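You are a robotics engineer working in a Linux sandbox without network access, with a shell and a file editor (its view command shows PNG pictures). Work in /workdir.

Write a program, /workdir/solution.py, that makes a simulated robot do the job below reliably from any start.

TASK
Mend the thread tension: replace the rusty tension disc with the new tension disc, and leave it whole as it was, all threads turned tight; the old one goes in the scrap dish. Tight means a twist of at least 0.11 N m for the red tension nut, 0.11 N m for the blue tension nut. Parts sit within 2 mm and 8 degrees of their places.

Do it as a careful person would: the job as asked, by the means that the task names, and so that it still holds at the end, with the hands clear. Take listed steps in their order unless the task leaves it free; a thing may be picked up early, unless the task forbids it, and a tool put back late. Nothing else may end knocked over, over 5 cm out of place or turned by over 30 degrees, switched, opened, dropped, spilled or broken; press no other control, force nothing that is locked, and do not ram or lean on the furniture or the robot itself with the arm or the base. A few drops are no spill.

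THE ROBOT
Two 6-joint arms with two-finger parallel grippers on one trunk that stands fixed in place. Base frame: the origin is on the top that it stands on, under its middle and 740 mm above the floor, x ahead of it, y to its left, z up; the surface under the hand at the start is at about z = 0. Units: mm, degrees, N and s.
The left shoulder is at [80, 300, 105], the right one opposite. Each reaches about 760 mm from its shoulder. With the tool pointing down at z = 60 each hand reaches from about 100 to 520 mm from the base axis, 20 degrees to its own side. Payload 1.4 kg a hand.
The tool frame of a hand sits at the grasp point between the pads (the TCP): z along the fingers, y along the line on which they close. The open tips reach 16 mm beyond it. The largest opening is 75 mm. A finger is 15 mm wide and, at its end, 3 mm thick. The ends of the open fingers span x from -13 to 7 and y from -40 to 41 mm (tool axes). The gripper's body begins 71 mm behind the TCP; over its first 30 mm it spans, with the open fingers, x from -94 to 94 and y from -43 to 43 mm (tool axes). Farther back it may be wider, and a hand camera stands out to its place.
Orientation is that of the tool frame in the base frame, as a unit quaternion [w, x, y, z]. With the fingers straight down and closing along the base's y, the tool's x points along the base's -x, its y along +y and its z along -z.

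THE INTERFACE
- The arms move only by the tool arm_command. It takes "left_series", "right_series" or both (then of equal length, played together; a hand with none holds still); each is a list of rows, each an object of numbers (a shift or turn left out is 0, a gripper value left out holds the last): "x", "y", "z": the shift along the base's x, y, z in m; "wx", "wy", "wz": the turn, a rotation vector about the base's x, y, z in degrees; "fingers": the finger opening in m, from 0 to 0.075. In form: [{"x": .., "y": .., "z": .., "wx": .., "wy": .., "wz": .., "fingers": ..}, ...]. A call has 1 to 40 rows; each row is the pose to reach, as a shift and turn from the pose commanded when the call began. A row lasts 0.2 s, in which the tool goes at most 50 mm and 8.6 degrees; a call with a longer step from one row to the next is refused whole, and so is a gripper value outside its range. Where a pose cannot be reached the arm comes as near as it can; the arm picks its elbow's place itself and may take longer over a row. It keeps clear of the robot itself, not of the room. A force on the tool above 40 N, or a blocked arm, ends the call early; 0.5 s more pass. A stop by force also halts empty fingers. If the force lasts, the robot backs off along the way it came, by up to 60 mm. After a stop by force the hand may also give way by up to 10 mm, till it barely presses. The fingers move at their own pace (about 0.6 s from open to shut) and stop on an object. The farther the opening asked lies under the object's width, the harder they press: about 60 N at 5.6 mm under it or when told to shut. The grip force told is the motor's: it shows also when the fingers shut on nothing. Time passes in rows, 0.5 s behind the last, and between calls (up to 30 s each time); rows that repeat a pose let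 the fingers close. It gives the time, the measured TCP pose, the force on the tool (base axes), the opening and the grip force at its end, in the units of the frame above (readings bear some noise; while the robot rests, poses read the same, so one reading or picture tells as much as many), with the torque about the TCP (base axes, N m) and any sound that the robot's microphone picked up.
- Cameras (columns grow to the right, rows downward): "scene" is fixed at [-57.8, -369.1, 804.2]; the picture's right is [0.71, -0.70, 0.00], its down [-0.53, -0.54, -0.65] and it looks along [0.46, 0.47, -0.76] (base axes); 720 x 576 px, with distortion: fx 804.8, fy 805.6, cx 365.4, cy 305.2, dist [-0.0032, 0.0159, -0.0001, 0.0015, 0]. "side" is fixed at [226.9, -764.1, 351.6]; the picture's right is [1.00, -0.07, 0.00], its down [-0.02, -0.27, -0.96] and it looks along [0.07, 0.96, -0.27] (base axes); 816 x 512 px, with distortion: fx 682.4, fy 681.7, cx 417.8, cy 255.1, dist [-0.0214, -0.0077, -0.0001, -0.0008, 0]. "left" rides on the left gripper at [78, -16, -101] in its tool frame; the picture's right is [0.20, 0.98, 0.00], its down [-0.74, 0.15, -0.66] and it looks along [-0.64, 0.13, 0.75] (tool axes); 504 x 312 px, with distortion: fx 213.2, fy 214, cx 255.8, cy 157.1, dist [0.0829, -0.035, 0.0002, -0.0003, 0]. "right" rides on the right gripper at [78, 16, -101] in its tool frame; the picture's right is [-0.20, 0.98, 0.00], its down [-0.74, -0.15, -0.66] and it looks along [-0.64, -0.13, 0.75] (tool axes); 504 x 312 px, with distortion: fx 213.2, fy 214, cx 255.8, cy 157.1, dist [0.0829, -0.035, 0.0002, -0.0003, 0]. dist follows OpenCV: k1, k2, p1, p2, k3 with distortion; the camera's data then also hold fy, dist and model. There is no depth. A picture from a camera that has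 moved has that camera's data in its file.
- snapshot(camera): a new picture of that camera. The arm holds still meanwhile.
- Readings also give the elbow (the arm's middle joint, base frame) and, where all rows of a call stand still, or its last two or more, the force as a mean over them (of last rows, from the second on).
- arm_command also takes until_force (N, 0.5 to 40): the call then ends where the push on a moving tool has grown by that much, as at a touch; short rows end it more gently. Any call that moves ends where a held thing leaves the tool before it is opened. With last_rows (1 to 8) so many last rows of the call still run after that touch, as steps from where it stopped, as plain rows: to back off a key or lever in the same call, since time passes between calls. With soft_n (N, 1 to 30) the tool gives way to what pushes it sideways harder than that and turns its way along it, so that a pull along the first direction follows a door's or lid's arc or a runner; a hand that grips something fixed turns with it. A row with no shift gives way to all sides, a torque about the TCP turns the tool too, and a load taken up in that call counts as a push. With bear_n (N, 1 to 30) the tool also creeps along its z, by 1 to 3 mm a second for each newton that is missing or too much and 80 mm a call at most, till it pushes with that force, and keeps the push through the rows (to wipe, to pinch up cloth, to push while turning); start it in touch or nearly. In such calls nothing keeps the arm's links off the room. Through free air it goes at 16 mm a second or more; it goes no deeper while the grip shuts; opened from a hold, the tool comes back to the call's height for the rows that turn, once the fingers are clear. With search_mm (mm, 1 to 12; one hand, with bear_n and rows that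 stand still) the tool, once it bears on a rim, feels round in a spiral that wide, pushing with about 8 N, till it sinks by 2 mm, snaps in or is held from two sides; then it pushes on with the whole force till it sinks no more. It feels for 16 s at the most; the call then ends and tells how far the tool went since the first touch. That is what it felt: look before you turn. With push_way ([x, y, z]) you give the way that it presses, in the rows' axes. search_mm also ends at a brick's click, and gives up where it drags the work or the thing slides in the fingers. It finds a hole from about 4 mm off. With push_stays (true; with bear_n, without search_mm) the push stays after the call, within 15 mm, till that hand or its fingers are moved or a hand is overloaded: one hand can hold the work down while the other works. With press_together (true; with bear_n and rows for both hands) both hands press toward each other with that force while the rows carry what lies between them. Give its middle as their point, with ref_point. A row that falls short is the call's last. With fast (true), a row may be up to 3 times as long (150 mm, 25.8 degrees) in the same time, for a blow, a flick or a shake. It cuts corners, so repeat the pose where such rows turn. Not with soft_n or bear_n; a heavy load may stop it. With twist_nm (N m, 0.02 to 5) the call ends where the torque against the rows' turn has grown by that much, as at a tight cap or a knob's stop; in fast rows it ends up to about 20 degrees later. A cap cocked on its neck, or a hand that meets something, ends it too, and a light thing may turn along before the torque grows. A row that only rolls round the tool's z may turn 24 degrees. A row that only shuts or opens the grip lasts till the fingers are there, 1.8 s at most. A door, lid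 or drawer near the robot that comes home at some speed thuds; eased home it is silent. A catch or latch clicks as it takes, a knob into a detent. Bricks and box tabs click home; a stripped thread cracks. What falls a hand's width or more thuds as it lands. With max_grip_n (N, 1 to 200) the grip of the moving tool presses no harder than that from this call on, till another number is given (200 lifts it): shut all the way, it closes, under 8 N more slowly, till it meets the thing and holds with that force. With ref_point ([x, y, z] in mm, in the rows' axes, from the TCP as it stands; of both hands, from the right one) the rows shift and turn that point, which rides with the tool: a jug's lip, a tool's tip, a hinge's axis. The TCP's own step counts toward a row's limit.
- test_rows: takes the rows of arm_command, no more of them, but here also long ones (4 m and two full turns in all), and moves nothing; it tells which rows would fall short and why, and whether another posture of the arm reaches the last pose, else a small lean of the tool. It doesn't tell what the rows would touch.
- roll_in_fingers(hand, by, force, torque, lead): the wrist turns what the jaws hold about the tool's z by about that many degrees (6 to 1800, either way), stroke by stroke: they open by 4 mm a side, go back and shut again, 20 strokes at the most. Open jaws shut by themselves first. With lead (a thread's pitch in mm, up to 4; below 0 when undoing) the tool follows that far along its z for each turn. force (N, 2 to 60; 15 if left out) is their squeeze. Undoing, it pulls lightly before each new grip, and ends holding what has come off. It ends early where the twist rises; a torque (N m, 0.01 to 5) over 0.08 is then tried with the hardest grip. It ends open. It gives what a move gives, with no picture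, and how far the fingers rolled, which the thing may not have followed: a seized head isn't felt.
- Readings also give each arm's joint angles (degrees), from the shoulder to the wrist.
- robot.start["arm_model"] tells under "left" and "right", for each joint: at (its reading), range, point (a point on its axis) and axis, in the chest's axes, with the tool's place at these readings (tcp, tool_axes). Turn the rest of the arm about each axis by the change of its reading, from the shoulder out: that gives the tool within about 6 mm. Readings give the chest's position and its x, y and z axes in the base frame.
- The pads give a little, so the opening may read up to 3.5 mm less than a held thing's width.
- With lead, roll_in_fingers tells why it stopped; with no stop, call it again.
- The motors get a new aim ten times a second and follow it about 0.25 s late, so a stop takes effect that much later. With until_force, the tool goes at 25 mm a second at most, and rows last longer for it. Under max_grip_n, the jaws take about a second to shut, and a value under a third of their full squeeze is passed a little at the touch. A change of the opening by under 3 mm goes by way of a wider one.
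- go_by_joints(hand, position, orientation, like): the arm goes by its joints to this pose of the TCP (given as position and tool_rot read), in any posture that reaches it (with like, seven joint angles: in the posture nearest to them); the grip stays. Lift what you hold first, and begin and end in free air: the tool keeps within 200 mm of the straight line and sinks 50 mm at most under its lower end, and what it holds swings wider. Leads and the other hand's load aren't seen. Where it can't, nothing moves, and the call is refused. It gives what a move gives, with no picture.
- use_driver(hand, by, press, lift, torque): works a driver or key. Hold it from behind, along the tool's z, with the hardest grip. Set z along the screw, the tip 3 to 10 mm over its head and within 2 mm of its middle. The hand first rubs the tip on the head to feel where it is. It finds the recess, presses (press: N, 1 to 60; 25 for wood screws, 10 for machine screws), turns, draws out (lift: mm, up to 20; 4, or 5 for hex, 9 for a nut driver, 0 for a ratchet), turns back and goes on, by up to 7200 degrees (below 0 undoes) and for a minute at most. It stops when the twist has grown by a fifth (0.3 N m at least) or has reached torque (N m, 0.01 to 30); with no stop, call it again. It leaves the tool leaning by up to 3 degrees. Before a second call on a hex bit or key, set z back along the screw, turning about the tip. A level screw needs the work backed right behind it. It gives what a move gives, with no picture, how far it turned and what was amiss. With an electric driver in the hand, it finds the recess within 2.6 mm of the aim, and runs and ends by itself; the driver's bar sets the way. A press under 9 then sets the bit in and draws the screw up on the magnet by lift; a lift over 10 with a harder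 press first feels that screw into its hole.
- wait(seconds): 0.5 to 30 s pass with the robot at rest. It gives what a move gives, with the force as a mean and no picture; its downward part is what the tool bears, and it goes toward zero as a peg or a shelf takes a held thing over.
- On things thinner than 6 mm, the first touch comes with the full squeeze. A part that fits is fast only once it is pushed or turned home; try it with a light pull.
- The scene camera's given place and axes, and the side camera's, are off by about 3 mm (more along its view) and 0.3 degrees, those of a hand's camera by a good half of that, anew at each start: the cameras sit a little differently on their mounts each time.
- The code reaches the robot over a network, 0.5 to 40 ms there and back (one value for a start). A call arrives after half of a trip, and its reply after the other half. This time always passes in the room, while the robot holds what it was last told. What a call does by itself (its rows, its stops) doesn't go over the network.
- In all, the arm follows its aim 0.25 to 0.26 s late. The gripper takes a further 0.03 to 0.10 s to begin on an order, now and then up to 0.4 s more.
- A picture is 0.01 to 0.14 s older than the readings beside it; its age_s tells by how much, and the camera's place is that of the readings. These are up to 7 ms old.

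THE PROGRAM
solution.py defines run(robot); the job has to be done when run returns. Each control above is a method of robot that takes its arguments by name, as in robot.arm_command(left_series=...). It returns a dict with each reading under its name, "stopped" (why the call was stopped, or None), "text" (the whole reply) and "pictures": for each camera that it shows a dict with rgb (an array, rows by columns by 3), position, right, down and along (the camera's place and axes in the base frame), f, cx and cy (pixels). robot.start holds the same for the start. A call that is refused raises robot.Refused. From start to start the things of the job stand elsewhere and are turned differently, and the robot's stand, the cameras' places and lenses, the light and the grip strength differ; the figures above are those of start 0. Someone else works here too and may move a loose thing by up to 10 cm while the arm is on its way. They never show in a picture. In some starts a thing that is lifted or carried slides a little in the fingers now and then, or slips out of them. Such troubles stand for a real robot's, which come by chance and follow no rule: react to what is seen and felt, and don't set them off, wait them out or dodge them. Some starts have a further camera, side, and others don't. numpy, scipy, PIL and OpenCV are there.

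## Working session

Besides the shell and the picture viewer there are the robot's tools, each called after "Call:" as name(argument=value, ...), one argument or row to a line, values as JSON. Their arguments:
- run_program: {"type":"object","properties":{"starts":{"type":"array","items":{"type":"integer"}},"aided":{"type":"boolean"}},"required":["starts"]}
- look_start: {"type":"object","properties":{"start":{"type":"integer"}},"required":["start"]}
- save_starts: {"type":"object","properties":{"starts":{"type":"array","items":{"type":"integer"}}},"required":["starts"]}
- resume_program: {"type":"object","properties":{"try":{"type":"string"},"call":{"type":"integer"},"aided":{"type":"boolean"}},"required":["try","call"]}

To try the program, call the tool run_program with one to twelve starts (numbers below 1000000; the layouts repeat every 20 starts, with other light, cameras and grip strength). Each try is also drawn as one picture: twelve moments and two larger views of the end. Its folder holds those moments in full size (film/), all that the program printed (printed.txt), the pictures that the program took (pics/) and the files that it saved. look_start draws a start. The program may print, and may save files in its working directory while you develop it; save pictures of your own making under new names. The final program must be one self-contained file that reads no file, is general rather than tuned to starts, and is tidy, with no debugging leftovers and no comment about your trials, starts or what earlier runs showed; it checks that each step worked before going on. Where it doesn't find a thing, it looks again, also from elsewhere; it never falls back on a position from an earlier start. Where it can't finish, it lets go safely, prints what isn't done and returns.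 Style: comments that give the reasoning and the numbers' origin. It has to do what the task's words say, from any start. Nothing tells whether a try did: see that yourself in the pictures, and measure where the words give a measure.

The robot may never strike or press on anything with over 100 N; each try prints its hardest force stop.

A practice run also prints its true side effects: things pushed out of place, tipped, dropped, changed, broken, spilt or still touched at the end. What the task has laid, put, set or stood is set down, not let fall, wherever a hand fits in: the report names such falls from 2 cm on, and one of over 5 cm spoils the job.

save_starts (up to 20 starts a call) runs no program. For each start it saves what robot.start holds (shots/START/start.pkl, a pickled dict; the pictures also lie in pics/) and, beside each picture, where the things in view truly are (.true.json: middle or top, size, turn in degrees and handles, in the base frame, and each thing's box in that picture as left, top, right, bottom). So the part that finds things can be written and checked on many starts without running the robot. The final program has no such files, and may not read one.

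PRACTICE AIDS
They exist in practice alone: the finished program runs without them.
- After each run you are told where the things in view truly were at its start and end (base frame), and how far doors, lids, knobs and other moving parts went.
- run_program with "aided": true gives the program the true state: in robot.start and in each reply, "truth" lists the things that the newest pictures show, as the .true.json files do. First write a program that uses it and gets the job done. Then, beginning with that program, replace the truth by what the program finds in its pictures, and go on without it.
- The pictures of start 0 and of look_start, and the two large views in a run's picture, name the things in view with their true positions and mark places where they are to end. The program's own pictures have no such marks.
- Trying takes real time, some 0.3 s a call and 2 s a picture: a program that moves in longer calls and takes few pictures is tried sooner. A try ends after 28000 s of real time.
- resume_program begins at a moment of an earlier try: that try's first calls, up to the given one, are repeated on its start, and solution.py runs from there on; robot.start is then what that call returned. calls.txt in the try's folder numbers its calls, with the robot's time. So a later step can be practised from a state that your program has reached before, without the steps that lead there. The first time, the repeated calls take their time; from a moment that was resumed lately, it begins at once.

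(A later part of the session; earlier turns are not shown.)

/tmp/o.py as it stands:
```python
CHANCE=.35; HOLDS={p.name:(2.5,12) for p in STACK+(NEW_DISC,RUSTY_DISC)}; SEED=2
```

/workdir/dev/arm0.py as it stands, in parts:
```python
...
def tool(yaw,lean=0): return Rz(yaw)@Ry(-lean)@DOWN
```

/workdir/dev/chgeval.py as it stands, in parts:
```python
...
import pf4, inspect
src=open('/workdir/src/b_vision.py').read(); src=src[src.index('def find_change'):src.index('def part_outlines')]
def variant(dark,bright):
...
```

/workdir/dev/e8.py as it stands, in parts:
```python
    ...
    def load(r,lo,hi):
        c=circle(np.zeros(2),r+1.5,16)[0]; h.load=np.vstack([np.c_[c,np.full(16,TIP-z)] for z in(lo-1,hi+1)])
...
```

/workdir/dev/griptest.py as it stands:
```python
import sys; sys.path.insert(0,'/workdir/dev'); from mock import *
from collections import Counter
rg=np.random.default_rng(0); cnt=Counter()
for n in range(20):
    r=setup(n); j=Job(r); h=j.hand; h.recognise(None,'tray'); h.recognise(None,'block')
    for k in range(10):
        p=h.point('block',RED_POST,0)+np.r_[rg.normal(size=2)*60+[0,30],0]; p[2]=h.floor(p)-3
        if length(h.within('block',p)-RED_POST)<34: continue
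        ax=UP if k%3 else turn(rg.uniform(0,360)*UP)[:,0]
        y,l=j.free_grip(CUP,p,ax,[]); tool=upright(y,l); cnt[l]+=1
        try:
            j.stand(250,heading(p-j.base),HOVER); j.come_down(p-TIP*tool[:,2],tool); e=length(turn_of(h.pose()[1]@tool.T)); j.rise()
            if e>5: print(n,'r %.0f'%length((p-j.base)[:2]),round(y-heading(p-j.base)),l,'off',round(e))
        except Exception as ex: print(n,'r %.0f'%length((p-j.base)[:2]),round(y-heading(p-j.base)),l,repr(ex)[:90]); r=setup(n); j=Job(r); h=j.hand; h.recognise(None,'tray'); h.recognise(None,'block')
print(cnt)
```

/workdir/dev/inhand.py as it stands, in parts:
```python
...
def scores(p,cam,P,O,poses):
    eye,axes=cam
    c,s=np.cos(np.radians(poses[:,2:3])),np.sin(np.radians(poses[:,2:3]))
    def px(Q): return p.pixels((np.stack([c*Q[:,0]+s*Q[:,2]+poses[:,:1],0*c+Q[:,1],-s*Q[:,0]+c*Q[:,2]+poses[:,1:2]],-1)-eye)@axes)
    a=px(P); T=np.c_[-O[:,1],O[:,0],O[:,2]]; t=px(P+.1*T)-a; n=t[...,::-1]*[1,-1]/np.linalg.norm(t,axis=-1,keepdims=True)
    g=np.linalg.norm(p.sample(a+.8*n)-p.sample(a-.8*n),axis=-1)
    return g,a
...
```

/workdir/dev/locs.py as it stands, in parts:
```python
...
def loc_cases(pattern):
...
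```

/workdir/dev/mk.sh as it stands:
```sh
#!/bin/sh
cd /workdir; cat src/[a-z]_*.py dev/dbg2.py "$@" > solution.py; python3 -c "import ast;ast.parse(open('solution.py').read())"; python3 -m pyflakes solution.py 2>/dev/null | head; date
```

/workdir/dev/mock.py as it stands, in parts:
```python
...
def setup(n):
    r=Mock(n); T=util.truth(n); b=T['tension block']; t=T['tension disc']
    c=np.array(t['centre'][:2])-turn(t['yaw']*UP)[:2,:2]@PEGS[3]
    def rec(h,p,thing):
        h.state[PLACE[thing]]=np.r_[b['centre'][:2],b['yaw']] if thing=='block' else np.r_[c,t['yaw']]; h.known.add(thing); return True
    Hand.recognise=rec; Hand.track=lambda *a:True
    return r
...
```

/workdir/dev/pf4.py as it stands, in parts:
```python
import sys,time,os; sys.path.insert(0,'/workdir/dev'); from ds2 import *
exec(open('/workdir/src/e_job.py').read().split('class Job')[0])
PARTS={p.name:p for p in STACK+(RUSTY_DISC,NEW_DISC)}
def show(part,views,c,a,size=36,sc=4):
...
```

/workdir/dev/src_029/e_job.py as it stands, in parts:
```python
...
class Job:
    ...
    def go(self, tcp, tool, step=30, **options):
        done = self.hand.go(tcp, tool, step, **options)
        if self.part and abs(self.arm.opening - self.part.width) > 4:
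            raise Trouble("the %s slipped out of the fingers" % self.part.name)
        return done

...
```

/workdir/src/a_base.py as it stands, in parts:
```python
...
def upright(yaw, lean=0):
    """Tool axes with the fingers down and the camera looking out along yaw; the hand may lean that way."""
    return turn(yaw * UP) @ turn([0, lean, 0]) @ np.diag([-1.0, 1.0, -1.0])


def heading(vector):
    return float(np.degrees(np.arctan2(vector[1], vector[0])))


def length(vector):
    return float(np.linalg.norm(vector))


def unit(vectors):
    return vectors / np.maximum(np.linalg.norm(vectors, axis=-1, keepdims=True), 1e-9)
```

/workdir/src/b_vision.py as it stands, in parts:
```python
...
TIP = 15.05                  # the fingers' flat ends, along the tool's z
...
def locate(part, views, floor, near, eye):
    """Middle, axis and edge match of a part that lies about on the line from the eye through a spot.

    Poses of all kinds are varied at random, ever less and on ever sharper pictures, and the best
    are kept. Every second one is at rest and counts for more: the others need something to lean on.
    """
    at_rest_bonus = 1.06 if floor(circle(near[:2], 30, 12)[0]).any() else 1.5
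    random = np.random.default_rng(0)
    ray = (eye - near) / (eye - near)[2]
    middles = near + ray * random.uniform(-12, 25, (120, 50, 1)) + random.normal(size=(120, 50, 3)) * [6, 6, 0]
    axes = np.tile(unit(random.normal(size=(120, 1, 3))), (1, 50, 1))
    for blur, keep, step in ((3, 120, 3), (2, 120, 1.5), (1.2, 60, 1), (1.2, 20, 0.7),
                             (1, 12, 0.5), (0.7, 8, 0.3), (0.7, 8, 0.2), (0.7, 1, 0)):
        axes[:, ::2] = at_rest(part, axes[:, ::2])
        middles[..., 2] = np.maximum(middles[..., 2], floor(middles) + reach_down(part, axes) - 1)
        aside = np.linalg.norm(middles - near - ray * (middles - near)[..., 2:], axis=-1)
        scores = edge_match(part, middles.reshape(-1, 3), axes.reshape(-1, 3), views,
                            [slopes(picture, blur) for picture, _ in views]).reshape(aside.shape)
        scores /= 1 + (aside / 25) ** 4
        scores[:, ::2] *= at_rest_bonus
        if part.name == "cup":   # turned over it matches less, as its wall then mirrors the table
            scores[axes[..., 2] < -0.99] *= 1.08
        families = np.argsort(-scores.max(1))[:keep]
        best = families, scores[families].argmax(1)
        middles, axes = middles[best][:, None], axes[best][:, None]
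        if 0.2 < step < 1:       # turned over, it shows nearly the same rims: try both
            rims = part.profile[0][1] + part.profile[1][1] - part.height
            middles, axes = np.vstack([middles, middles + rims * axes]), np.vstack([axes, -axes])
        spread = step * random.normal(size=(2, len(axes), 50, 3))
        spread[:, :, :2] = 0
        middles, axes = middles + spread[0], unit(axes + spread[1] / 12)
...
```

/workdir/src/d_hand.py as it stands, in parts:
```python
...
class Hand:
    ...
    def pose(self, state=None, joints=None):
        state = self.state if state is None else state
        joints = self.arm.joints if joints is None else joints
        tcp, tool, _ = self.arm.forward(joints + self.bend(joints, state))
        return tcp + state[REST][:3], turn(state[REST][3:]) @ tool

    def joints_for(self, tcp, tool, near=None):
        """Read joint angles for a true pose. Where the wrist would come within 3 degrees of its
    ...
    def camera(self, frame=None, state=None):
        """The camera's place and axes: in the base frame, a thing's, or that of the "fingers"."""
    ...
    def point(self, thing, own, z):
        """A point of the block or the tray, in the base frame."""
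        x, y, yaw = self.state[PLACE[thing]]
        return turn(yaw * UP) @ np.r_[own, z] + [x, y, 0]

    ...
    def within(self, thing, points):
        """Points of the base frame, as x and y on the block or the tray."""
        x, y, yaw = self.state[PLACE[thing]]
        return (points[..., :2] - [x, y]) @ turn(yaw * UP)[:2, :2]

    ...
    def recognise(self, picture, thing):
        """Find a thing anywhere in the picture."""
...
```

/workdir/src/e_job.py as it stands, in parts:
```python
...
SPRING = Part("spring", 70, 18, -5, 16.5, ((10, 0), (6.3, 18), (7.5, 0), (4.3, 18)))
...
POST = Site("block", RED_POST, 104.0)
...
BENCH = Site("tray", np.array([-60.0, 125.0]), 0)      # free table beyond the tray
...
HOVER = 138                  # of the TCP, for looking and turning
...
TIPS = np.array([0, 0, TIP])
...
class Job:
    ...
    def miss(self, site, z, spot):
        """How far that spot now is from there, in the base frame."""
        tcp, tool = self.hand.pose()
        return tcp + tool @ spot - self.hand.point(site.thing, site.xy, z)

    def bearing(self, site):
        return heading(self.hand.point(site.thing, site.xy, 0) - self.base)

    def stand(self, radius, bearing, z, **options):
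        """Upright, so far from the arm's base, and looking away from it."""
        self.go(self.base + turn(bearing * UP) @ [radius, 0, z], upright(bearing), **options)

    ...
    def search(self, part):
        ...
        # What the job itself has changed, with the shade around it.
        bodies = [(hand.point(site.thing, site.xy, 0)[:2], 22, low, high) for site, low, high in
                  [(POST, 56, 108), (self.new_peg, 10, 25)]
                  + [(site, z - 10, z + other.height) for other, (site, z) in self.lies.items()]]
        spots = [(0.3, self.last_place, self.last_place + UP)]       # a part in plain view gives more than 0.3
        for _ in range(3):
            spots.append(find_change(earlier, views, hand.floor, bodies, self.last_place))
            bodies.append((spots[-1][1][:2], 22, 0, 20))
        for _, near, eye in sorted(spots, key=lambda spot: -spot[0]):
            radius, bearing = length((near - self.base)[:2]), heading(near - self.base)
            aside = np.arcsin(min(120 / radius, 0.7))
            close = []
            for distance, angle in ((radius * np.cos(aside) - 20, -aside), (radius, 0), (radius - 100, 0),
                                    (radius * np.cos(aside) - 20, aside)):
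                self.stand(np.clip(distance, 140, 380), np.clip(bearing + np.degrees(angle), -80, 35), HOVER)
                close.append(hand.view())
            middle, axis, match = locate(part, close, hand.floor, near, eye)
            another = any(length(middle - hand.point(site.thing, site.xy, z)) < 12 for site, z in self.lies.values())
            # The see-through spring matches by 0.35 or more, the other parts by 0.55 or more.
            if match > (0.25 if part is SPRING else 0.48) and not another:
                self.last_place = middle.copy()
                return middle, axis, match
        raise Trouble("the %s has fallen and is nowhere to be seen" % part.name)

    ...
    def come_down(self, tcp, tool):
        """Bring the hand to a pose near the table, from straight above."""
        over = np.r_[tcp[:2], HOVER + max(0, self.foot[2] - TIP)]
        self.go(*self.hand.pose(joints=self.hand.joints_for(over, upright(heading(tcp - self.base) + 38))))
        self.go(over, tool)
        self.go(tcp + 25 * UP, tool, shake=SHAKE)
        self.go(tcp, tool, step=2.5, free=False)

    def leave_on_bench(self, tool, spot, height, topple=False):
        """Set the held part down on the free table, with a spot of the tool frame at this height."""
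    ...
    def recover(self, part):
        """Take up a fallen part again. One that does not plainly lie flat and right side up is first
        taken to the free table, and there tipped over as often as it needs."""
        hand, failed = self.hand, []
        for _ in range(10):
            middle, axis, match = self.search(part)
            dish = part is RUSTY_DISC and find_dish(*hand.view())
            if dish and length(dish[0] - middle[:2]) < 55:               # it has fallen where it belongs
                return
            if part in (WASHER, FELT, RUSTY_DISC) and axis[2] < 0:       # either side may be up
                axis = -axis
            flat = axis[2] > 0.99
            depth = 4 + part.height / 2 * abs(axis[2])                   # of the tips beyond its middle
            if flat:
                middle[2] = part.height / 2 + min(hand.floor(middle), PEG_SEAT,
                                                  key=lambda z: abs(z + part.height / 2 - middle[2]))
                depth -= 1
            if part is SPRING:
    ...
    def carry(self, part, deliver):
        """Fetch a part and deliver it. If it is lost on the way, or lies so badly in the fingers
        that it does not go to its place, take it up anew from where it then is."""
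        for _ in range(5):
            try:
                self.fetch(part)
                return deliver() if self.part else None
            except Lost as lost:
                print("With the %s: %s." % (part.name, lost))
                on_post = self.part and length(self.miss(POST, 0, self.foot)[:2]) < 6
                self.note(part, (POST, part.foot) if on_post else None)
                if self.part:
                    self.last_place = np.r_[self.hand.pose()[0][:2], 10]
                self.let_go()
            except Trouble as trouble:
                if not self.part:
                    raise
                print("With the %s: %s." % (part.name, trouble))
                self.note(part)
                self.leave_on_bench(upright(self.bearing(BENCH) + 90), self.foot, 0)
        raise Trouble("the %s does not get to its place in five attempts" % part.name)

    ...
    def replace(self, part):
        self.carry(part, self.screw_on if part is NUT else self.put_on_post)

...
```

Call:
run_program(
  starts=[25,26,1,7,13,18],
  aided=true,
)

```text
start 25: the program ran to its end; ended at 826 s after 531 calls; force stops 0; side effects: none; picture: runs/035_start25/film.png
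truly, at the start (base frame, mm): tension block middle [240.0, 91.0, 52.0], turned -78.0 degrees; tension disc middle [225.0, 246.0, 22.0], turned -86.0 degrees; tension disc middle [230.0, 135.0, 61.0], turned -78.0 degrees; felt pad middle [230.0, 135.0, 65.0], turned -78.0 degrees; spring cup middle [230.0, 135.0, 70.0], turned -78.0 degrees; cone spring middle [230.0, 135.0, 79.0], turned -78.0 degrees; stop washer middle [230.0, 135.0, 90.0], turned -78.0 degrees; tension disc middle [250.0, 47.0, 58.0], turned -78.0 degrees; tension disc middle [250.0, 47.0, 61.0], turned -78.0 degrees; felt pad middle [250.0, 47.0, 65.0], turned -78.0 degrees; spring cup middle [250.0, 47.0, 71.0], turned -78.0 degrees; cone spring middle [250.0, 47.0, 79.0], turned -78.0 degrees; stop washer middle [250.0, 47.0, 90.0], turned -78.0 degrees; red tension nut middle [230.0, 135.0, 100.0], turned -78.0 degrees; blue tension nut middle [250.0, 47.0, 99.0], turned -78.0 degrees; rusty tension disc middle [230.0, 135.0, 58.0], turned -78.0 degrees
truly, at the end (base frame, mm): tension block middle [240.0, 91.0, 52.0], turned -78.0 degrees; felt pad middle [230.0, 135.0, 54.0], turned -78.0 degrees; tension disc middle [231.0, 135.0, 58.0], turned -116.0 degrees; tension disc middle [230.0, 135.0, 61.0], turned -79.0 degrees; felt pad middle [230.0, 135.0, 65.0], turned -78.0 degrees; spring cup middle [230.0, 135.0, 71.0], turned -79.0 degrees; cone spring middle [231.0, 135.0, 79.0], turned -60.0 degrees; stop washer middle [230.0, 136.0, 90.0], turned -133.0 degrees; tension disc middle [250.0, 48.0, 58.0], turned -78.0 degrees; tension disc middle [250.0, 48.0, 61.0], turned -78.0 degrees; felt pad middle [250.0, 48.0, 65.0], turned -78.0 degrees; spring cup middle [250.0,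 48.0, 71.0], turned -78.0 degrees; cone spring middle [250.0, 48.0, 79.0], turned -78.0 degrees; stop washer middle [250.0, 48.0, 90.0], turned -78.0 degrees; red tension nut middle [230.0, 135.0, 99.0], turned -108.0 degrees; blue tension nut middle [250.0, 48.0, 99.0], turned -107.0 degrees
With the washer: a part has slipped out of the fingers.
[130 222s] !!  washer ok ['z36', '0', 'w21']
With the new disc: a part has slipped out of the fingers.
With the cup: a part has slipped out of the fingers.
With the spring: a part has slipped out of the fingers.
[412 647s] !!  spring ok ['z122', '0', 'w16', '0', 'w18']
Done.
[531 826s] real 956 in calls 918

start 26: the program ran to its end; ended at 718 s after 443 calls; force stops 0; side effects: rusty disc was dropped, not set down; picture: runs/035_start26/film.png
truly, at the start (base frame, mm): tension block middle [300.0, 97.0, 52.0], turned -85.0 degrees; felt pad middle [295.0, 142.0, 54.0], turned -85.0 degrees; tension disc middle [228.0, 266.0, 22.0], turned -85.0 degrees; tension disc middle [295.0, 142.0, 61.0], turned -85.0 degrees; felt pad middle [295.0, 142.0, 65.0], turned -85.0 degrees; spring cup middle [295.0, 142.0, 70.0], turned -85.0 degrees; cone spring middle [295.0, 142.0, 79.0], turned -85.0 degrees; stop washer middle [295.0, 142.0, 90.0], turned -85.0 degrees; felt pad middle [304.0, 53.0, 54.0], turned -85.0 degrees; tension disc middle [304.0, 53.0, 58.0], turned -85.0 degrees; tension disc middle [304.0, 53.0, 61.0], turned -85.0 degrees; felt pad middle [304.0, 53.0, 65.0], turned -85.0 degrees; spring cup middle [304.0, 53.0, 71.0], turned -85.0 degrees; cone spring middle [304.0, 53.0, 79.0], turned -85.0 degrees; stop washer middle [304.0, 53.0, 90.0], turned -85.0 degrees; red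 tension nut middle [295.0, 142.0, 100.0], turned -85.0 degrees
truly, at the end (base frame, mm): tension block middle [300.0, 97.0, 52.0], turned -85.0 degrees; felt pad middle [295.0, 142.0, 54.0], turned -87.0 degrees; tension disc middle [210.0, 161.0, 2.0], turned -124.0 degrees; tension disc middle [211.0, 443.0, 22.0], turned -173.0 degrees; felt pad middle [293.0, 331.0, 22.0], turned 150.0 degrees; spring cup middle [300.0, 271.0, 24.0], turned -65.0 degrees; cone spring middle [256.0, 357.0, 15.0], turned -66.0 degrees; stop washer middle [286.0, 390.0, 22.0], turned -67.0 degrees; felt pad middle [304.0, 53.0, 54.0], turned -85.0 degrees; tension disc middle [304.0, 53.0, 58.0], turned -85.0 degrees; tension disc middle [304.0, 53.0, 61.0], turned -85.0 degrees; felt pad middle [304.0, 53.0, 65.0], turned -85.0 degrees; spring cup middle [304.0, 53.0, 71.0], turned -85.0 degrees; cone spring middle [304.0, 53.0, 79.0], turned -85.0 degrees; stop washer middle [304.0, 53.0, 90.0], turned -85.0 degrees; red tension nut middle [281.0, 449.0, 28.0], turned -71.0 degrees
With the washer: a part has slipped out of the fingers.
[133 228s] !!  washer ok ['z122', '0(true 13)', 'w20']
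With the felt pad: a part has slipped out of the fingers.
[263 437s] !!  felt pad ok ['z41', '51(true 65)', 'w28', '0', 'w26']
With the upper disc: a part has slipped out of the fingers.
[323 531s] !!  upper disc ok ['z32', '0', 'w30']
With the rusty disc: a part has slipped out of the fingers.
[359 592s] !!  rusty disc ok ['z145', '0']
With the new disc: a part has slipped out of the fingers.
With the new disc: the new disc is not where it should be.
With the new disc: a place is out of the arm's reach.
[441 716s] !! FAILED ['z102', 'w26', 'w26', 'w26', 'w26', '180', 'w30']
Stopped: a place is out of the arm's reach.
Not done: put on the new disc; put on the upper disc; put on the felt pad; put on the cup; put on the spring; put on the washer; put on the red nut; tighten the blue nut.
[443 718s] real 654 in calls 600

start 1: the program ran to its end; ended at 194 s after 115 calls; force stops 0; side effects: none; picture: runs/035_start1/film.png
truly, at the start (base frame, mm): tension block middle [241.0, -49.0, 52.0], turned -73.0 degrees; felt pad middle [227.0, -6.0, 54.0], turned -73.0 degrees; tension disc middle [225.0, 142.0, 22.0], turned -87.0 degrees; tension disc middle [227.0, -6.0, 61.0], turned -73.0 degrees; felt pad middle [227.0, -6.0, 65.0], turned -73.0 degrees; spring cup middle [227.0, -6.0, 70.0], turned -73.0 degrees; cone spring middle [227.0, -6.0, 79.0], turned -73.0 degrees; stop washer middle [227.0, -6.0, 90.0], turned -73.0 degrees; felt pad middle [254.0, -92.0, 54.0], turned -73.0 degrees; tension disc middle [254.0, -92.0, 58.0], turned -73.0 degrees; tension disc middle [254.0, -92.0, 61.0], turned -73.0 degrees; felt pad middle [254.0, -92.0, 65.0], turned -73.0 degrees; spring cup middle [254.0, -92.0, 71.0], turned -73.0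 degrees; cone spring middle [254.0, -92.0, 79.0], turned -73.0 degrees; stop washer middle [254.0, -92.0, 90.0], turned -73.0 degrees; red tension nut middle [227.0, -6.0, 100.0], turned -73.0 degrees
truly, at the end (base frame, mm): tension block middle [241.0, -49.0, 52.0], turned -73.0 degrees; felt pad middle [227.0, -6.0, 54.0], turned -73.0 degrees; tension disc middle [225.0, 142.0, 22.0], turned -87.0 degrees; tension disc middle [227.0, -6.0, 61.0], turned -73.0 degrees; felt pad middle [227.0, -6.0, 65.0], turned -73.0 degrees; spring cup middle [227.0, -6.0, 70.0], turned -73.0 degrees; cone spring middle [227.0, -6.0, 79.0], turned -73.0 degrees; stop washer middle [227.0, -6.0, 90.0], turned -73.0 degrees; felt pad middle [254.0, -92.0, 54.0], turned -73.0 degrees; tension disc middle [254.0, -92.0, 58.0], turned -73.0 degrees; tension disc middle [254.0, -92.0, 61.0], turned -73.0 degrees; felt pad middle [254.0, -92.0, 65.0], turned -73.0 degrees; spring cup middle [254.0, -92.0, 71.0], turned -73.0 degrees; cone spring middle [254.0, -92.0, 79.0], turned -73.0 degrees; stop washer middle [254.0, -92.0, 90.0], turned -73.0 degrees; red tension nut middle [299.0, 127.0, 16.0], turned -45.0 degrees
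With the red nut: a part has slipped out of the fingers.
[113 190s] !! FAILED ['z120', '30', '80(true 36)', '83(true 36) FAR', '52(true 36) FAR']
Stopped: the red nut has fallen and is nowhere to be seen.
Not done: take off the red nut; take off the washer; take off the spring; take off the cup; take off the felt pad; take off the upper disc; take off the rusty disc; put on the new disc; put on the upper disc; put on the felt pad; put on the cup; put on the spring; put on the washer; put on the red nut; tighten the blue nut.
[115 194s] real 285 in calls 260

start 7: the program ran to its end; ended at 1126 s after 736 calls; force stops 0; side effects: none; picture: runs/035_start7/film.png
truly, at the start (base frame, mm): tension block middle [217.0, 121.0, 52.0], turned -93.0 degrees; felt pad middle [220.0, 166.0, 54.0], turned -93.0 degrees; tension disc middle [267.0, 281.0, 22.0], turned -87.0 degrees; tension disc middle [220.0, 166.0, 61.0], turned -93.0 degrees; felt pad middle [220.0, 166.0, 65.0], turned -93.0 degrees; spring cup middle [220.0, 166.0, 70.0], turned -93.0 degrees; cone spring middle [220.0, 166.0, 79.0], turned -93.0 degrees; stop washer middle [220.0, 166.0, 90.0], turned -93.0 degrees; felt pad middle [215.0, 76.0, 54.0], turned -93.0 degrees; tension disc middle [215.0, 76.0, 58.0], turned -93.0 degrees; tension disc middle [215.0, 76.0, 61.0], turned -93.0 degrees; felt pad middle [215.0, 76.0, 65.0], turned -93.0 degrees; spring cup middle [215.0, 76.0, 71.0], turned -93.0 degrees; cone spring middle [215.0, 76.0, 79.0], turned -93.0 degrees; stop washer middle [215.0, 76.0, 90.0], turned -93.0 degrees; red tension nut middle [220.0, 166.0, 100.0], turned -93.0 degrees
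truly, at the end (base frame, mm): tension block middle [217.0, 121.0, 52.0], turned -93.0 degrees; felt pad middle [219.0, 166.0, 54.0], turned -89.0 degrees; tension disc middle [219.0, 166.0, 58.0], turned -110.0 degrees; tension disc middle [79.0, 229.0, 2.0], turned -11.0 degrees; felt pad middle [256.0, 459.0, 22.0], turned -67.0 degrees; spring cup middle [330.0, 403.0, 24.0], turned -76.0 degrees; cone spring middle [297.0, 370.0, 15.0], turned -145.0 degrees; stop washer middle [335.0, 344.0, 22.0], turned -140.0 degrees; felt pad middle [215.0, 76.0, 54.0], turned -93.0 degrees; tension disc middle [215.0, 76.0, 58.0], turned -93.0 degrees; tension disc middle [215.0, 76.0, 61.0], turned -93.0 degrees; felt pad middle [215.0, 76.0, 65.0], turned -93.0 degrees; spring cup middle [215.0, 76.0, 71.0], turned -93.0 degrees; cone spring middle [215.0, 76.0, 79.0], turned -93.0 degrees; stop washer middle [215.0, 76.0, 90.0], turned -93.0 degrees; red tension nut middle [338.0, 285.0, 28.0], turned -77.0 degrees
With the washer: a part has slipped out of the fingers.
[142 234s] !!  washer ok ['z33', '0', 'w20']
With the spring: a part has slipped out of the fingers.
[192 311s] !!  spring ok ['z64', '0', 'w18']
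With the cup: a part has slipped out of the fingers.
With the rusty disc: a part has slipped out of the fingers.
[360 564s] !!  rusty disc ok ['z148', '0', 'w32']
With the upper disc: a part has slipped out of the fingers.
With the upper disc: the upper disc is not where it should be.
[733 1122s] !! FAILED ['z115', 'w6', 'w6', 'w6', 'w6', '77(true 180) FAR', '61(true 180) FAR', '76(true 180) FAR', '61(true 180) FAR', '76(true 180) FAR', '60(true 180) FAR', '76(true 180) FAR', '58(true 180) FAR', 'w0', '76(true 180) FAR', '58(true 180) FAR', '77(true 180) FAR', '60(true 180) FAR', '77(true 180) FAR', '62(true 180) FAR', '61(true 180) FAR', 'w0', '61(true 180) FAR', 'w0', '61(true 180) FAR', 'w0']
Stopped: the fallen upper disc cannot be taken up right side up.
Not done: put on the upper disc; put on the felt pad; put on the cup; put on the spring; put on the washer; put on the red nut; tighten the blue nut.
[736 1126s] real 1000 in calls 893

start 13: the program ran to its end; ended at 765 s after 453 calls; force stops 0; side effects: rusty disc was dropped, not set down; picture: runs/035_start13/film.png
truly, at the start (base frame, mm): tension block middle [262.0, 38.0, 52.0], turned -74.0 degrees; felt pad middle [249.0, 82.0, 54.0], turned -74.0 degrees; tension disc middle [231.0, 201.0, 22.0], turned -85.0 degrees; tension disc middle [249.0, 82.0, 61.0], turned -74.0 degrees; felt pad middle [249.0, 82.0, 65.0], turned -74.0 degrees; spring cup middle [249.0, 82.0, 70.0], turned -74.0 degrees; cone spring middle [249.0, 82.0, 79.0], turned -74.0 degrees; stop washer middle [249.0, 82.0, 90.0], turned -74.0 degrees; felt pad middle [274.0, -5.0, 54.0], turned -74.0 degrees; tension disc middle [274.0, -5.0, 58.0], turned -74.0 degrees; tension disc middle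 [274.0, -5.0, 61.0], turned -74.0 degrees; felt pad middle [274.0, -5.0, 65.0], turned -74.0 degrees; spring cup middle [274.0, -5.0, 71.0], turned -74.0 degrees; cone spring middle [274.0, -5.0, 79.0], turned -74.0 degrees; stop washer middle [274.0, -5.0, 90.0], turned -74.0 degrees; red tension nut middle [249.0, 82.0, 100.0], turned -74.0 degrees
truly, at the end (base frame, mm): tension block middle [262.0, 38.0, 52.0], turned -74.0 degrees; felt pad middle [249.0, 81.0, 54.0], turned -75.0 degrees; tension disc middle [231.0, 201.0, 22.0], turned -85.0 degrees; tension disc middle [213.0, 379.0, 22.0], turned -7.0 degrees; felt pad middle [289.0, 327.0, 22.0], turned -69.0 degrees; spring cup middle [295.0, 266.0, 24.0], turned -65.0 degrees; cone spring middle [257.0, 294.0, 15.0], turned -65.0 degrees; stop washer middle [284.0, 386.0, 22.0], turned -65.0 degrees; felt pad middle [274.0, -5.0, 54.0], turned -74.0 degrees; tension disc middle [274.0, -5.0, 58.0], turned -74.0 degrees; tension disc middle [274.0, -5.0, 61.0], turned -74.0 degrees; felt pad middle [274.0, -5.0, 65.0], turned -74.0 degrees; spring cup middle [274.0, -5.0, 71.0], turned -74.0 degrees; cone spring middle [274.0, -5.0, 79.0], turned -74.0 degrees; stop washer middle [274.0, -5.0, 90.0], turned -74.0 degrees; red tension nut middle [300.0, 207.0, 28.0], turned -56.0 degrees
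With the rusty disc: a part has slipped out of the fingers.
[450 762s] !! FAILED ['z149', '62', 'w0', '118', 'w0', '118', 'w0', '118', 'w0', '117', 'w0', '118', 'w0', '118', 'w0', '118', 'w0', '118', 'w0', '118', 'w0']
Stopped: the fallen rusty disc cannot be taken up right side up.
Not done: take off the rusty disc; put on the new disc; put on the upper disc; put on the felt pad; put on the cup; put on the spring; put on the washer; put on the red nut; tighten the blue nut.
[453 765s] real 691 in calls 605

start 18: the program ran to its end; ended at 830 s after 520 calls; force stops 0; side effects: none; picture: runs/035_start18/film.png
truly, at the start (base frame, mm): tension block middle [150.0, 63.0, 52.0], turned -90.0 degrees; felt pad middle [150.0, 108.0, 54.0], turned -90.0 degrees; tension disc middle [178.0, 248.0, 22.0], turned -85.0 degrees; tension disc middle [150.0, 108.0, 61.0], turned -90.0 degrees; felt pad middle [150.0, 108.0, 65.0], turned -90.0 degrees; spring cup middle [150.0, 108.0, 70.0], turned -90.0 degrees; cone spring middle [150.0, 108.0, 79.0], turned -90.0 degrees; stop washer middle [150.0, 108.0, 90.0], turned -90.0 degrees; felt pad middle [150.0, 18.0, 54.0], turned -90.0 degrees; tension disc middle [150.0, 18.0, 58.0], turned -90.0 degrees; tension disc middle [150.0, 18.0, 61.0], turned -90.0 degrees; felt pad middle [150.0, 18.0, 65.0], turned -90.0 degrees; spring cup middle [150.0, 18.0, 71.0], turned -90.0 degrees; cone spring middle [150.0, 18.0, 79.0], turned -90.0 degrees; stop washer middle [150.0, 18.0, 90.0], turned -90.0 degrees; red tension nut middle [150.0, 108.0, 100.0], turned -90.0 degrees
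truly, at the end (base frame, mm): tension block middle [150.0, 63.0, 52.0], turned -90.0 degrees; felt pad middle [150.0, 109.0, 54.0], turned -90.0 degrees; tension disc middle [185.0, 256.0, 22.0], turned -82.0 degrees; tension disc middle [150.0, 109.0, 61.0], turned -95.0 degrees; felt pad middle [245.0, 325.0, 22.0], turned -61.0 degrees; spring cup middle [238.0, 384.0, 24.0], turned -66.0 degrees; cone spring middle [206.0, 348.0, 15.0], turned -14.0 degrees; stop washer middle [254.0, 265.0, 22.0], turned 50.0 degrees; felt pad middle [150.0, 18.0, 54.0], turned -90.0 degrees; tension disc middle [150.0, 18.0, 58.0], turned -90.0 degrees; tension disc middle [150.0, 18.0, 61.0], turned -90.0 degrees; felt pad middle [150.0, 18.0, 65.0], turned -90.0 degrees; spring cup middle [150.0, 18.0, 71.0], turned -90.0 degrees; cone spring middle [150.0, 18.0, 79.0], turned -90.0 degrees; stop washer middle [150.0, 18.0, 90.0], turned -90.0 degrees; red tension nut middle [228.0, 443.0, 28.0], turned -53.0 degrees
With the washer: a part has slipped out of the fingers.
[144 243s] !!  washer ok ['z35', '0', 'w20']
With the cup: a part has slipped out of the fingers.
With the upper disc: a part has slipped out of the fingers.
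[517 826s] !! FAILED ['z120', '69(true 180) FAR', '70(true 0) FAR', '180 FAR', '119(true 180) FAR', 'w0', '120(true 180) FAR', 'w0', '120(true 180) FAR', 'w0', '120(true 180) FAR', 'w0', '120(true 180) FAR', 'w0', '121(true 180) FAR', 'w0', '120(true 180) FAR', 'w0', '120(true 180) FAR', 'w0', '120(true 180) FAR', 'w0', '121(true 180) FAR', 'w0']
Stopped: the fallen upper disc cannot be taken up right side up.
Not done: take off the upper disc; take off the rusty disc; put on the new disc; put on the upper disc; put on the felt pad; put on the cup; put on the spring; put on the washer; put on the red nut; tighten the blue nut.
[520 830s] real 720 in calls 636
```

```bash
cd /workdir && for s in 1 7 13 18 26; do echo "== $s"; tac runs/035_start$s/full.txt | sed '/-- drop/q' | tac | grep -v "fit \|held\|contact\|settled\|shut 5\|shut 6\|shut 26\|take" | sed 's/axis \[[^]]*\]//; s/^\[[0-9]* [0-9]*s\] *//; s/rot \[[^]]*\]//' | cut -c1-130 | head -10; done
```

```text
== 1
-- drop red nut at [80. 45.] 120
change 0.83 [112.  41.]
change 0.24 [192.  20.]
change 0.18 [265. 161.]
located red nut [107.  37.] 18.7  match 0.43 true tilt 36 z [0.0, 32.0] off [ 6.  4. -3.]
located red nut [108.  38.] 17.6  match 0.32 true tilt 36 z [0.0, 32.0] off [ 1. -1. -2.]
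located red nut [197.  -3.] 35.0  match 0.28 true tilt 36 z [0.0, 32.0] off [ 38.  93. -19.]
located red nut [271. 173.] 10.7  match 0.40 true tilt 36 z [0.0, 32.0] off [-140.  157.    5.]
!! FAILED ['z120', '30', '80(true 36)', '83(true 36) FAR', '52(true 36) FAR']
real 285 in calls 260
== 7
-- drop upper disc at [203. -79.] 115
change 0.36 [ 63. -26.]
change 0.33 [177. -48.]
change 0.17 [107. -53.]
located upper disc [ 76. -39.] 20.6  match 0.23 true tilt 180 z [56.0, 60.0] off [ -36. -120.   37.]
located upper disc [180. -59.] 40.7  match 0.61 true tilt 180 z [56.0, 60.0] off [-19. -15.  17.]
roll 30 lean 0 r 214
came down lag [ 0.24 -1.92 13.86] tips z 49.7  F [ 2.5  1.3 14.3] q [ 26.  -2. 119.  61.  89.  24.]
change 0.36 [ 63. -27.]
change 0.36 [175. -48.]
== 13
-- drop rusty disc at [449. -56.] 149
change 0.51 [372.  -4.]
change 0.12 [157.  28.]
change 0.11 [203.  12.]
located rusty disc [340. -17.] 42.3  match 0.61 
dish (array([ 297.5, -185. ]), np.float32(0.89799696))
roll -15 lean 0 r 407
came down lag [-0.87  0.44  2.26] tips z 39.7  F [ 0.5 -1.6  0. ] q [ 57.  41.  65.  77.  87. -14.]
shut 0.0
change 0.51 [371.  -0.]
== 18
-- drop upper disc at [181. -28.] 120
change 0.12 [204. -31.]
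change 0.1 [ 3. 44.]
change 0.04 [-50.  60.]
located upper disc [188. -17.] 17.5  match 0.40 true tilt 180 z [20.0, 24.0] off [-40.  86.   4.]
located upper disc [212. -53.] 42.5  match 0.37 true tilt 0 z [60.0, 63.0] off [-47. -37.  18.]
located upper disc [30. 36.] 19.8  match 0.61 true tilt 180 z [20.0, 24.0] off [-72. -85.   2.]
located upper disc [-34.  65.] 20.3  match 0.60 true tilt 180 z [20.0, 24.0] off [ -91. -153.    2.]
roll -20 lean 0 r 230
came down lag [-0.63  0.4   0.13] tips z 15.6  F [-0.7  0.2  0.7] q [-19.   4. 122.  56.  89. -12.]
== 26
-- drop new disc at [225.  21.] 102
change 0.85 [187. -66.]
change 0.34 [ 65. -21.]
change 0.27 [66. 52.]
located new disc [189. -64.] 2.6  match 0.89 true tilt 180 z [0.0, 4.0] off [ 6. -2. -1.]
roll -80 lean 0 r 199
came down lag [-0.02 -0.45  4.45] tips z 1.3  F [-1.6  0.8  6.8] q [ 57.  -8. 137.  49.  91. -68.]
shut 30.4
!! FAILED ['z102', 'w26', 'w26', 'w26', 'w26', '180', 'w30']
>> arm_command ['heard: thud']
```

```bash
cd /workdir && cat > /tmp/sh.py <<'E'
import sys; sys.path.insert(0,'/workdir/dev'); from locs import *
rows=[]
for pat,name,sel in (('035_start1','nut',slice(0,1)),('035_start7','upper',slice(0,2)),('035_start13','rusty',slice(0,2)),('035_start18','upper',slice(3,4))):
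    for c in [c for c in loc_cases(pat) if name in c['part'].name][sel]:
        rows.append(show(c['part'],c['views'],c['r'][0],c['r'][1],58,3))
if len(rows)%2: rows.append(rows[0]*0)
cv2.imwrite('/tmp/v.png',np.vstack([np.hstack(rows[k:k+2]) for k in range(0,len(rows),2)]))
E
python3 /tmp/sh.py
```

```text
(no output)
```

View /tmp/v.png

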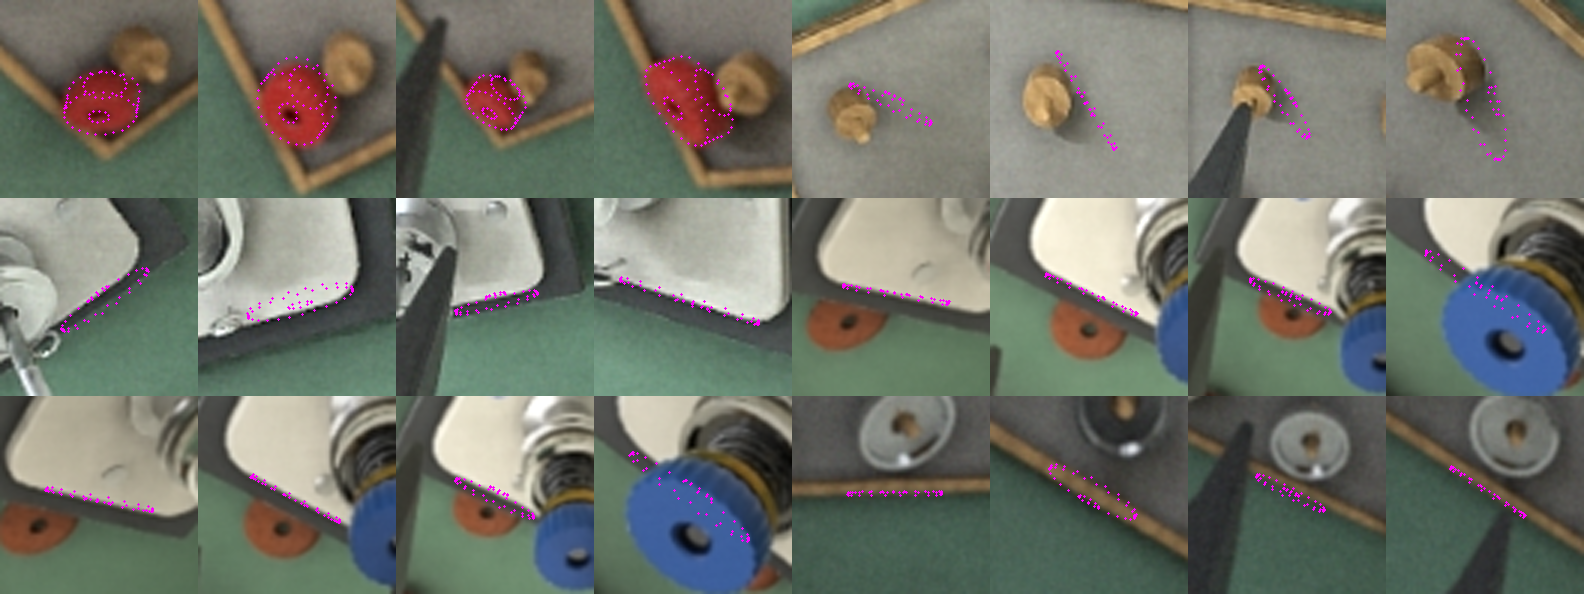

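```bash
cd /workdir && tail -8 runs/035_start26/full.txt | cut -c1-200; cat > /tmp/r.py <<'E'
import sys; sys.path.insert(0,'/workdir/dev'); from mock import *
import pickle
r=setup(6); j=Job(r); h=j.hand; h.recognise(None,'tray'); h.recognise(None,'block')
L=pickle.load(open('/workdir/runs/035_start26/log.pkl','rb')) if 0 else None
p=h.point('tray',[189,-64],-3); tool=upright(heading(p-j.base)-80)
j.stand(250,heading(p-j.base),HOVER); j.come_down(p-TIP*tool[:,2],tool); print(j.arm.joints.round(),j.arm.limits.T)
left=j.bearing(BENCH)+90
for y in (left,left-180):
    try: j.leave_on_bench(upright(y),TIPS,0); print('ok',j.arm.joints.round())
    except Exception: traceback.print_exc(); print(j.arm.joints.round())
E
python3 /tmp/r.py
```

```text
[433 696s]    located new disc [189. -64.] 2.6 axis [ 0.  0. -1.] match 0.89 true tilt 180 z [0.0, 4.0] off [ 6. -2. -1.]
[433 696s]    roll -80 lean 0 r 199
[438 710s]    came down lag [-0.02 -0.45  4.45] tips z 1.3 rot [-0. -0.  0.] F [-1.6  0.8  6.8] q [ 57.  -8. 137.  49.  91. -68.]
[439 711s]    shut 30.4
[440 714s]      contact move: foot z 31.3 lag [-0.82  1.38  0.39]  F [ 0.3  1.  -2.4]
[441 716s] !! FAILED ['z102', 'w26', 'w26', 'w26', 'w26', '180', 'w30']
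[442 718s]    >> arm_command ['heard: thud']
[443 718s] real 654 in calls 600
[ 54.  -7. 138.  49.  90. -68.] [[-148.  -88.    2.  -88.    2. -118.]
 [ 173.  118.  175.   88.  178.  118.]]
[ 54. -13. 113.  79.  90. -68.]
[ 54. -13. 113.  79.  90. -68.]Traceback (most recent call last):
  File "/tmp/r.py", line 9, in <module>
    try: j.leave_on_bench(upright(y),TIPS,0); print('ok',j.arm.joints.round())
         ~~~~~~~~~~~~~~~~^^^^^^^^^^^^^^^^^^^
  File "<string>", line 1383, in leave_on_bench
  File "<string>", line 1374, in come_down
  File "<string>", line 762, in joints_for
mock.Trouble: a place is out of the arm's reach
Traceback (most recent call last):
  File "/tmp/r.py", line 9, in <module>
    try: j.leave_on_bench(upright(y),TIPS,0); print('ok',j.arm.joints.round())
         ~~~~~~~~~~~~~~~~^^^^^^^^^^^^^^^^^^^
  File "<string>", line 1383, in leave_on_bench
  File "<string>", line 1374, in come_down
  File "<string>", line 762, in joints_for
mock.Trouble: a place is out of the arm's reach
```

```bash
cd /workdir && python3 - <<'E'
s=open('src/b_vision.py').read()
s=s.replace('''        scores[:, ::2] *= at_rest_bonus
''','''        scores[:, ::2] *= at_rest_bonus
        if part.height < 8:      # seen edge on, a thin part would fit any straight edge
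            scores *= np.minimum(1, 0.5 + np.abs(axes @ ray) / length(ray))
''')
open('src/b_vision.py','w').write(s)
s=open('src/e_job.py').read()
s=s.replace("self.go(*self.hand.pose(joints=self.hand.joints_for(over, upright(heading(tcp - self.base) + 38))))","self.go(over, upright(heading(tcp - self.base) + 38))        # so the wrist never turns past its end")
s=s.replace("for _, near, eye in sorted(spots","for share, near, eye in sorted(spots")
s=s.replace('''            # The see-through spring matches by 0.35 or more, the other parts by 0.55 or more.
            if match > (0.25 if part is SPRING else 0.48) and not another:
''','''            # Other things match by up to 0.45, and so may the see-through spring: then the change must tell.
            if match + share / 2 > 0.62 and not another:
''')
s=s.replace('''            if dish and length(dish[0] - middle[:2]) < 55:               # it has fallen where it belongs
                return
''','''            if dish and (0 if failed else 35) < length(dish[0] - middle[:2]) < 60:
                return           # it lies where it belongs, too near the dish's wall to be set down anew
''')
s=s.replace("length(self.miss(POST, 0, self.foot)[:2]) < 6","length(self.miss(POST, 0, self.foot)[:2]) < 25")
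open('src/e_job.py','w').write(s)
E
python3 /tmp/r.py; python3 dev/griptest.py | wc -l; python3 dev/loceval.py | sed 's/err \[[^]]*\]//g; s/tart//g'; cat > /tmp/sh.py <<'E'
import sys; sys.path.insert(0,'/workdir/dev'); from locs import *
for pat,name,sel in (('035_start7','upper',slice(0,4)),('035_start13','rusty',slice(0,2)),('035_start18','upper',slice(0,4)),('032_start29','new',slice(0,1))):
    h=mk(0)
    for c in [c for c in loc_cases(pat) if name in c['part'].name][sel]:
        h.state=c['state']; r=locate(c['part'],c['views'],h.floor,c['near'],c['eye']); print(pat,h.within('tray',r[0]).round(),r[0][2].round(),r[1].round(2),round(r[2],2))
E
python3 /tmp/sh.py
```

```text
[ 54.  -7. 138.  49.  90. -68.] [[-148.  -88.    2.  -88.    2. -118.]
 [ 173.  118.  175.   88.  178.  118.]]
ok [-30.  19. 106.  53.  90.  83.]
ok [-15.  19. 106.  53.  90. -83.]
15
11 030_22 upper disc  tilt 159 true 14 s 0.67 | 15 030_24 spring  tilt 102 true 180 s 0.60 | 30 030_26 washer  tilt 0 true 20 s 0.81 | 33 030_26 felt pad  tilt 32 true 54 s 0.42 | 87 29 cup  tilt 180 true 59 s 0.60 | 125 20 spring  tilt 92 true 0 s 0.54 | 131 23 cup  tilt 180 true 155 s 0.80 | 140 25 cup  tilt 0 true 21 s 0.71 | 143 25 cup  tilt 0 true 21 s 0.71 | 146 25 cup  tilt 0 true 21 s 0.70 | 154 26 spring  tilt 107 true 0 s 0.52 | 169 s1 red nut  tilt 80 true 36 s 0.32 | 181 s7 upper disc  tilt 58 true 180 s 0.65 | 182 s7 upper disc  tilt 57 true 180 s 0.65
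14 bad of 183 >7deg 23
035_start7 [ 80. -36.] 18.0 [ 0.35 -0.57  0.74] 0.18
035_start7 [186. -40.] 10.0 [ 0.73 -0.05  0.68] 0.33
035_start7 [ 80. -36.] 16.0 [ 0.38 -0.55  0.75] 0.18
035_start7 [177. -60.] 42.0 [-0.79 -0.02 -0.61] 0.33
035_start13 [366.  -0.] 11.0 [-0.09 -0.25  0.97] 0.49
035_start13 [358.  -4.] 23.0 [-0.06 -0.28  0.96] 0.44
035_start18 [189. -16.] 16.0 [0.93 0.03 0.37] 0.35
035_start18 [209. -63.] 32.0 [-0.35  0.12  0.93] 0.29
035_start18 [30. 36.] 20.0 [ 0.  0. -1.] 0.61
035_start18 [-30.  36.] 27.0 [ 0.  0. -1.] 0.43
032_start29 [78. 35.] 25.0 [-0.67  0.11  0.73] 0.25
```

```bash
cd /workdir && python3 - <<'E'
s=open('src/b_vision.py').read()
s=s.replace("scores *= np.minimum(1, 0.5 + np.abs(axes @ ray) / length(ray))","scores *= np.minimum(1, 0.3 + np.abs(axes @ sights.T).max(-1))")
s=s.replace("    ray = (eye - near) / (eye - near)[2]\n","    ray = (eye - near) / (eye - near)[2]\n    sights = unit(np.array([camera[0] for _, camera in views]) - near)\n")
open('src/b_vision.py','w').write(s)
E
ONLY=disc,felt,cup python3 dev/loceval.py | sed 's/err \[[^]]*\]//g; s/tart//g'; python3 /tmp/sh.py
```

```text
33 030_26 felt pad  tilt 29 true 54 s 0.41 | 87 29 cup  tilt 180 true 59 s 0.60 | 131 23 cup  tilt 173 true 155 s 0.81 | 140 25 cup  tilt 0 true 21 s 0.71 | 143 25 cup  tilt 0 true 21 s 0.71 | 146 25 cup  tilt 0 true 21 s 0.70 | 181 s7 upper disc  tilt 129 true 180 s 0.34 | 182 s7 upper disc  tilt 109 true 180 s 0.32
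8 bad of 113 >7deg 14
035_start7 [ 84. -36.] 18.0 [ 0.17 -0.49  0.86] 0.18
035_start7 [174. -69.] 33.0 [ 0.29 -0.04 -0.95] 0.33
035_start7 [ 85. -32.] 14.0 [ 0.07 -0.59  0.8 ] 0.18
035_start7 [174. -70.] 34.0 [ 0.34 -0.07 -0.94] 0.32
035_start13 [366.  -0.] 11.0 [-0.08 -0.24  0.97] 0.49
035_start13 [369.   4.] 2.0 [ 0.01  0.19 -0.98] 0.47
035_start18 [187. -15.] 16.0 [0.94 0.07 0.34] 0.21
035_start18 [209. -63.] 32.0 [-0.35  0.12  0.93] 0.29
035_start18 [30. 36.] 20.0 [ 0.  0. -1.] 0.61
035_start18 [-30.  36.] 27.0 [ 0.  0. -1.] 0.43
032_start29 [76. 38.] 20.0 [-0.3   0.8   0.52] 0.25
```

```bash
cd /workdir && echo "CHANCE=.3; HOLDS={p.name:(2.5,12) for p in STACK+(NEW_DISC,)}; HOLDS['rusty disc']=(6,20); SEED=2" > /tmp/o.py; dev/mk.sh dev/inj.py /tmp/o.py
```

```text
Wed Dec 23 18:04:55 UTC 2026
```

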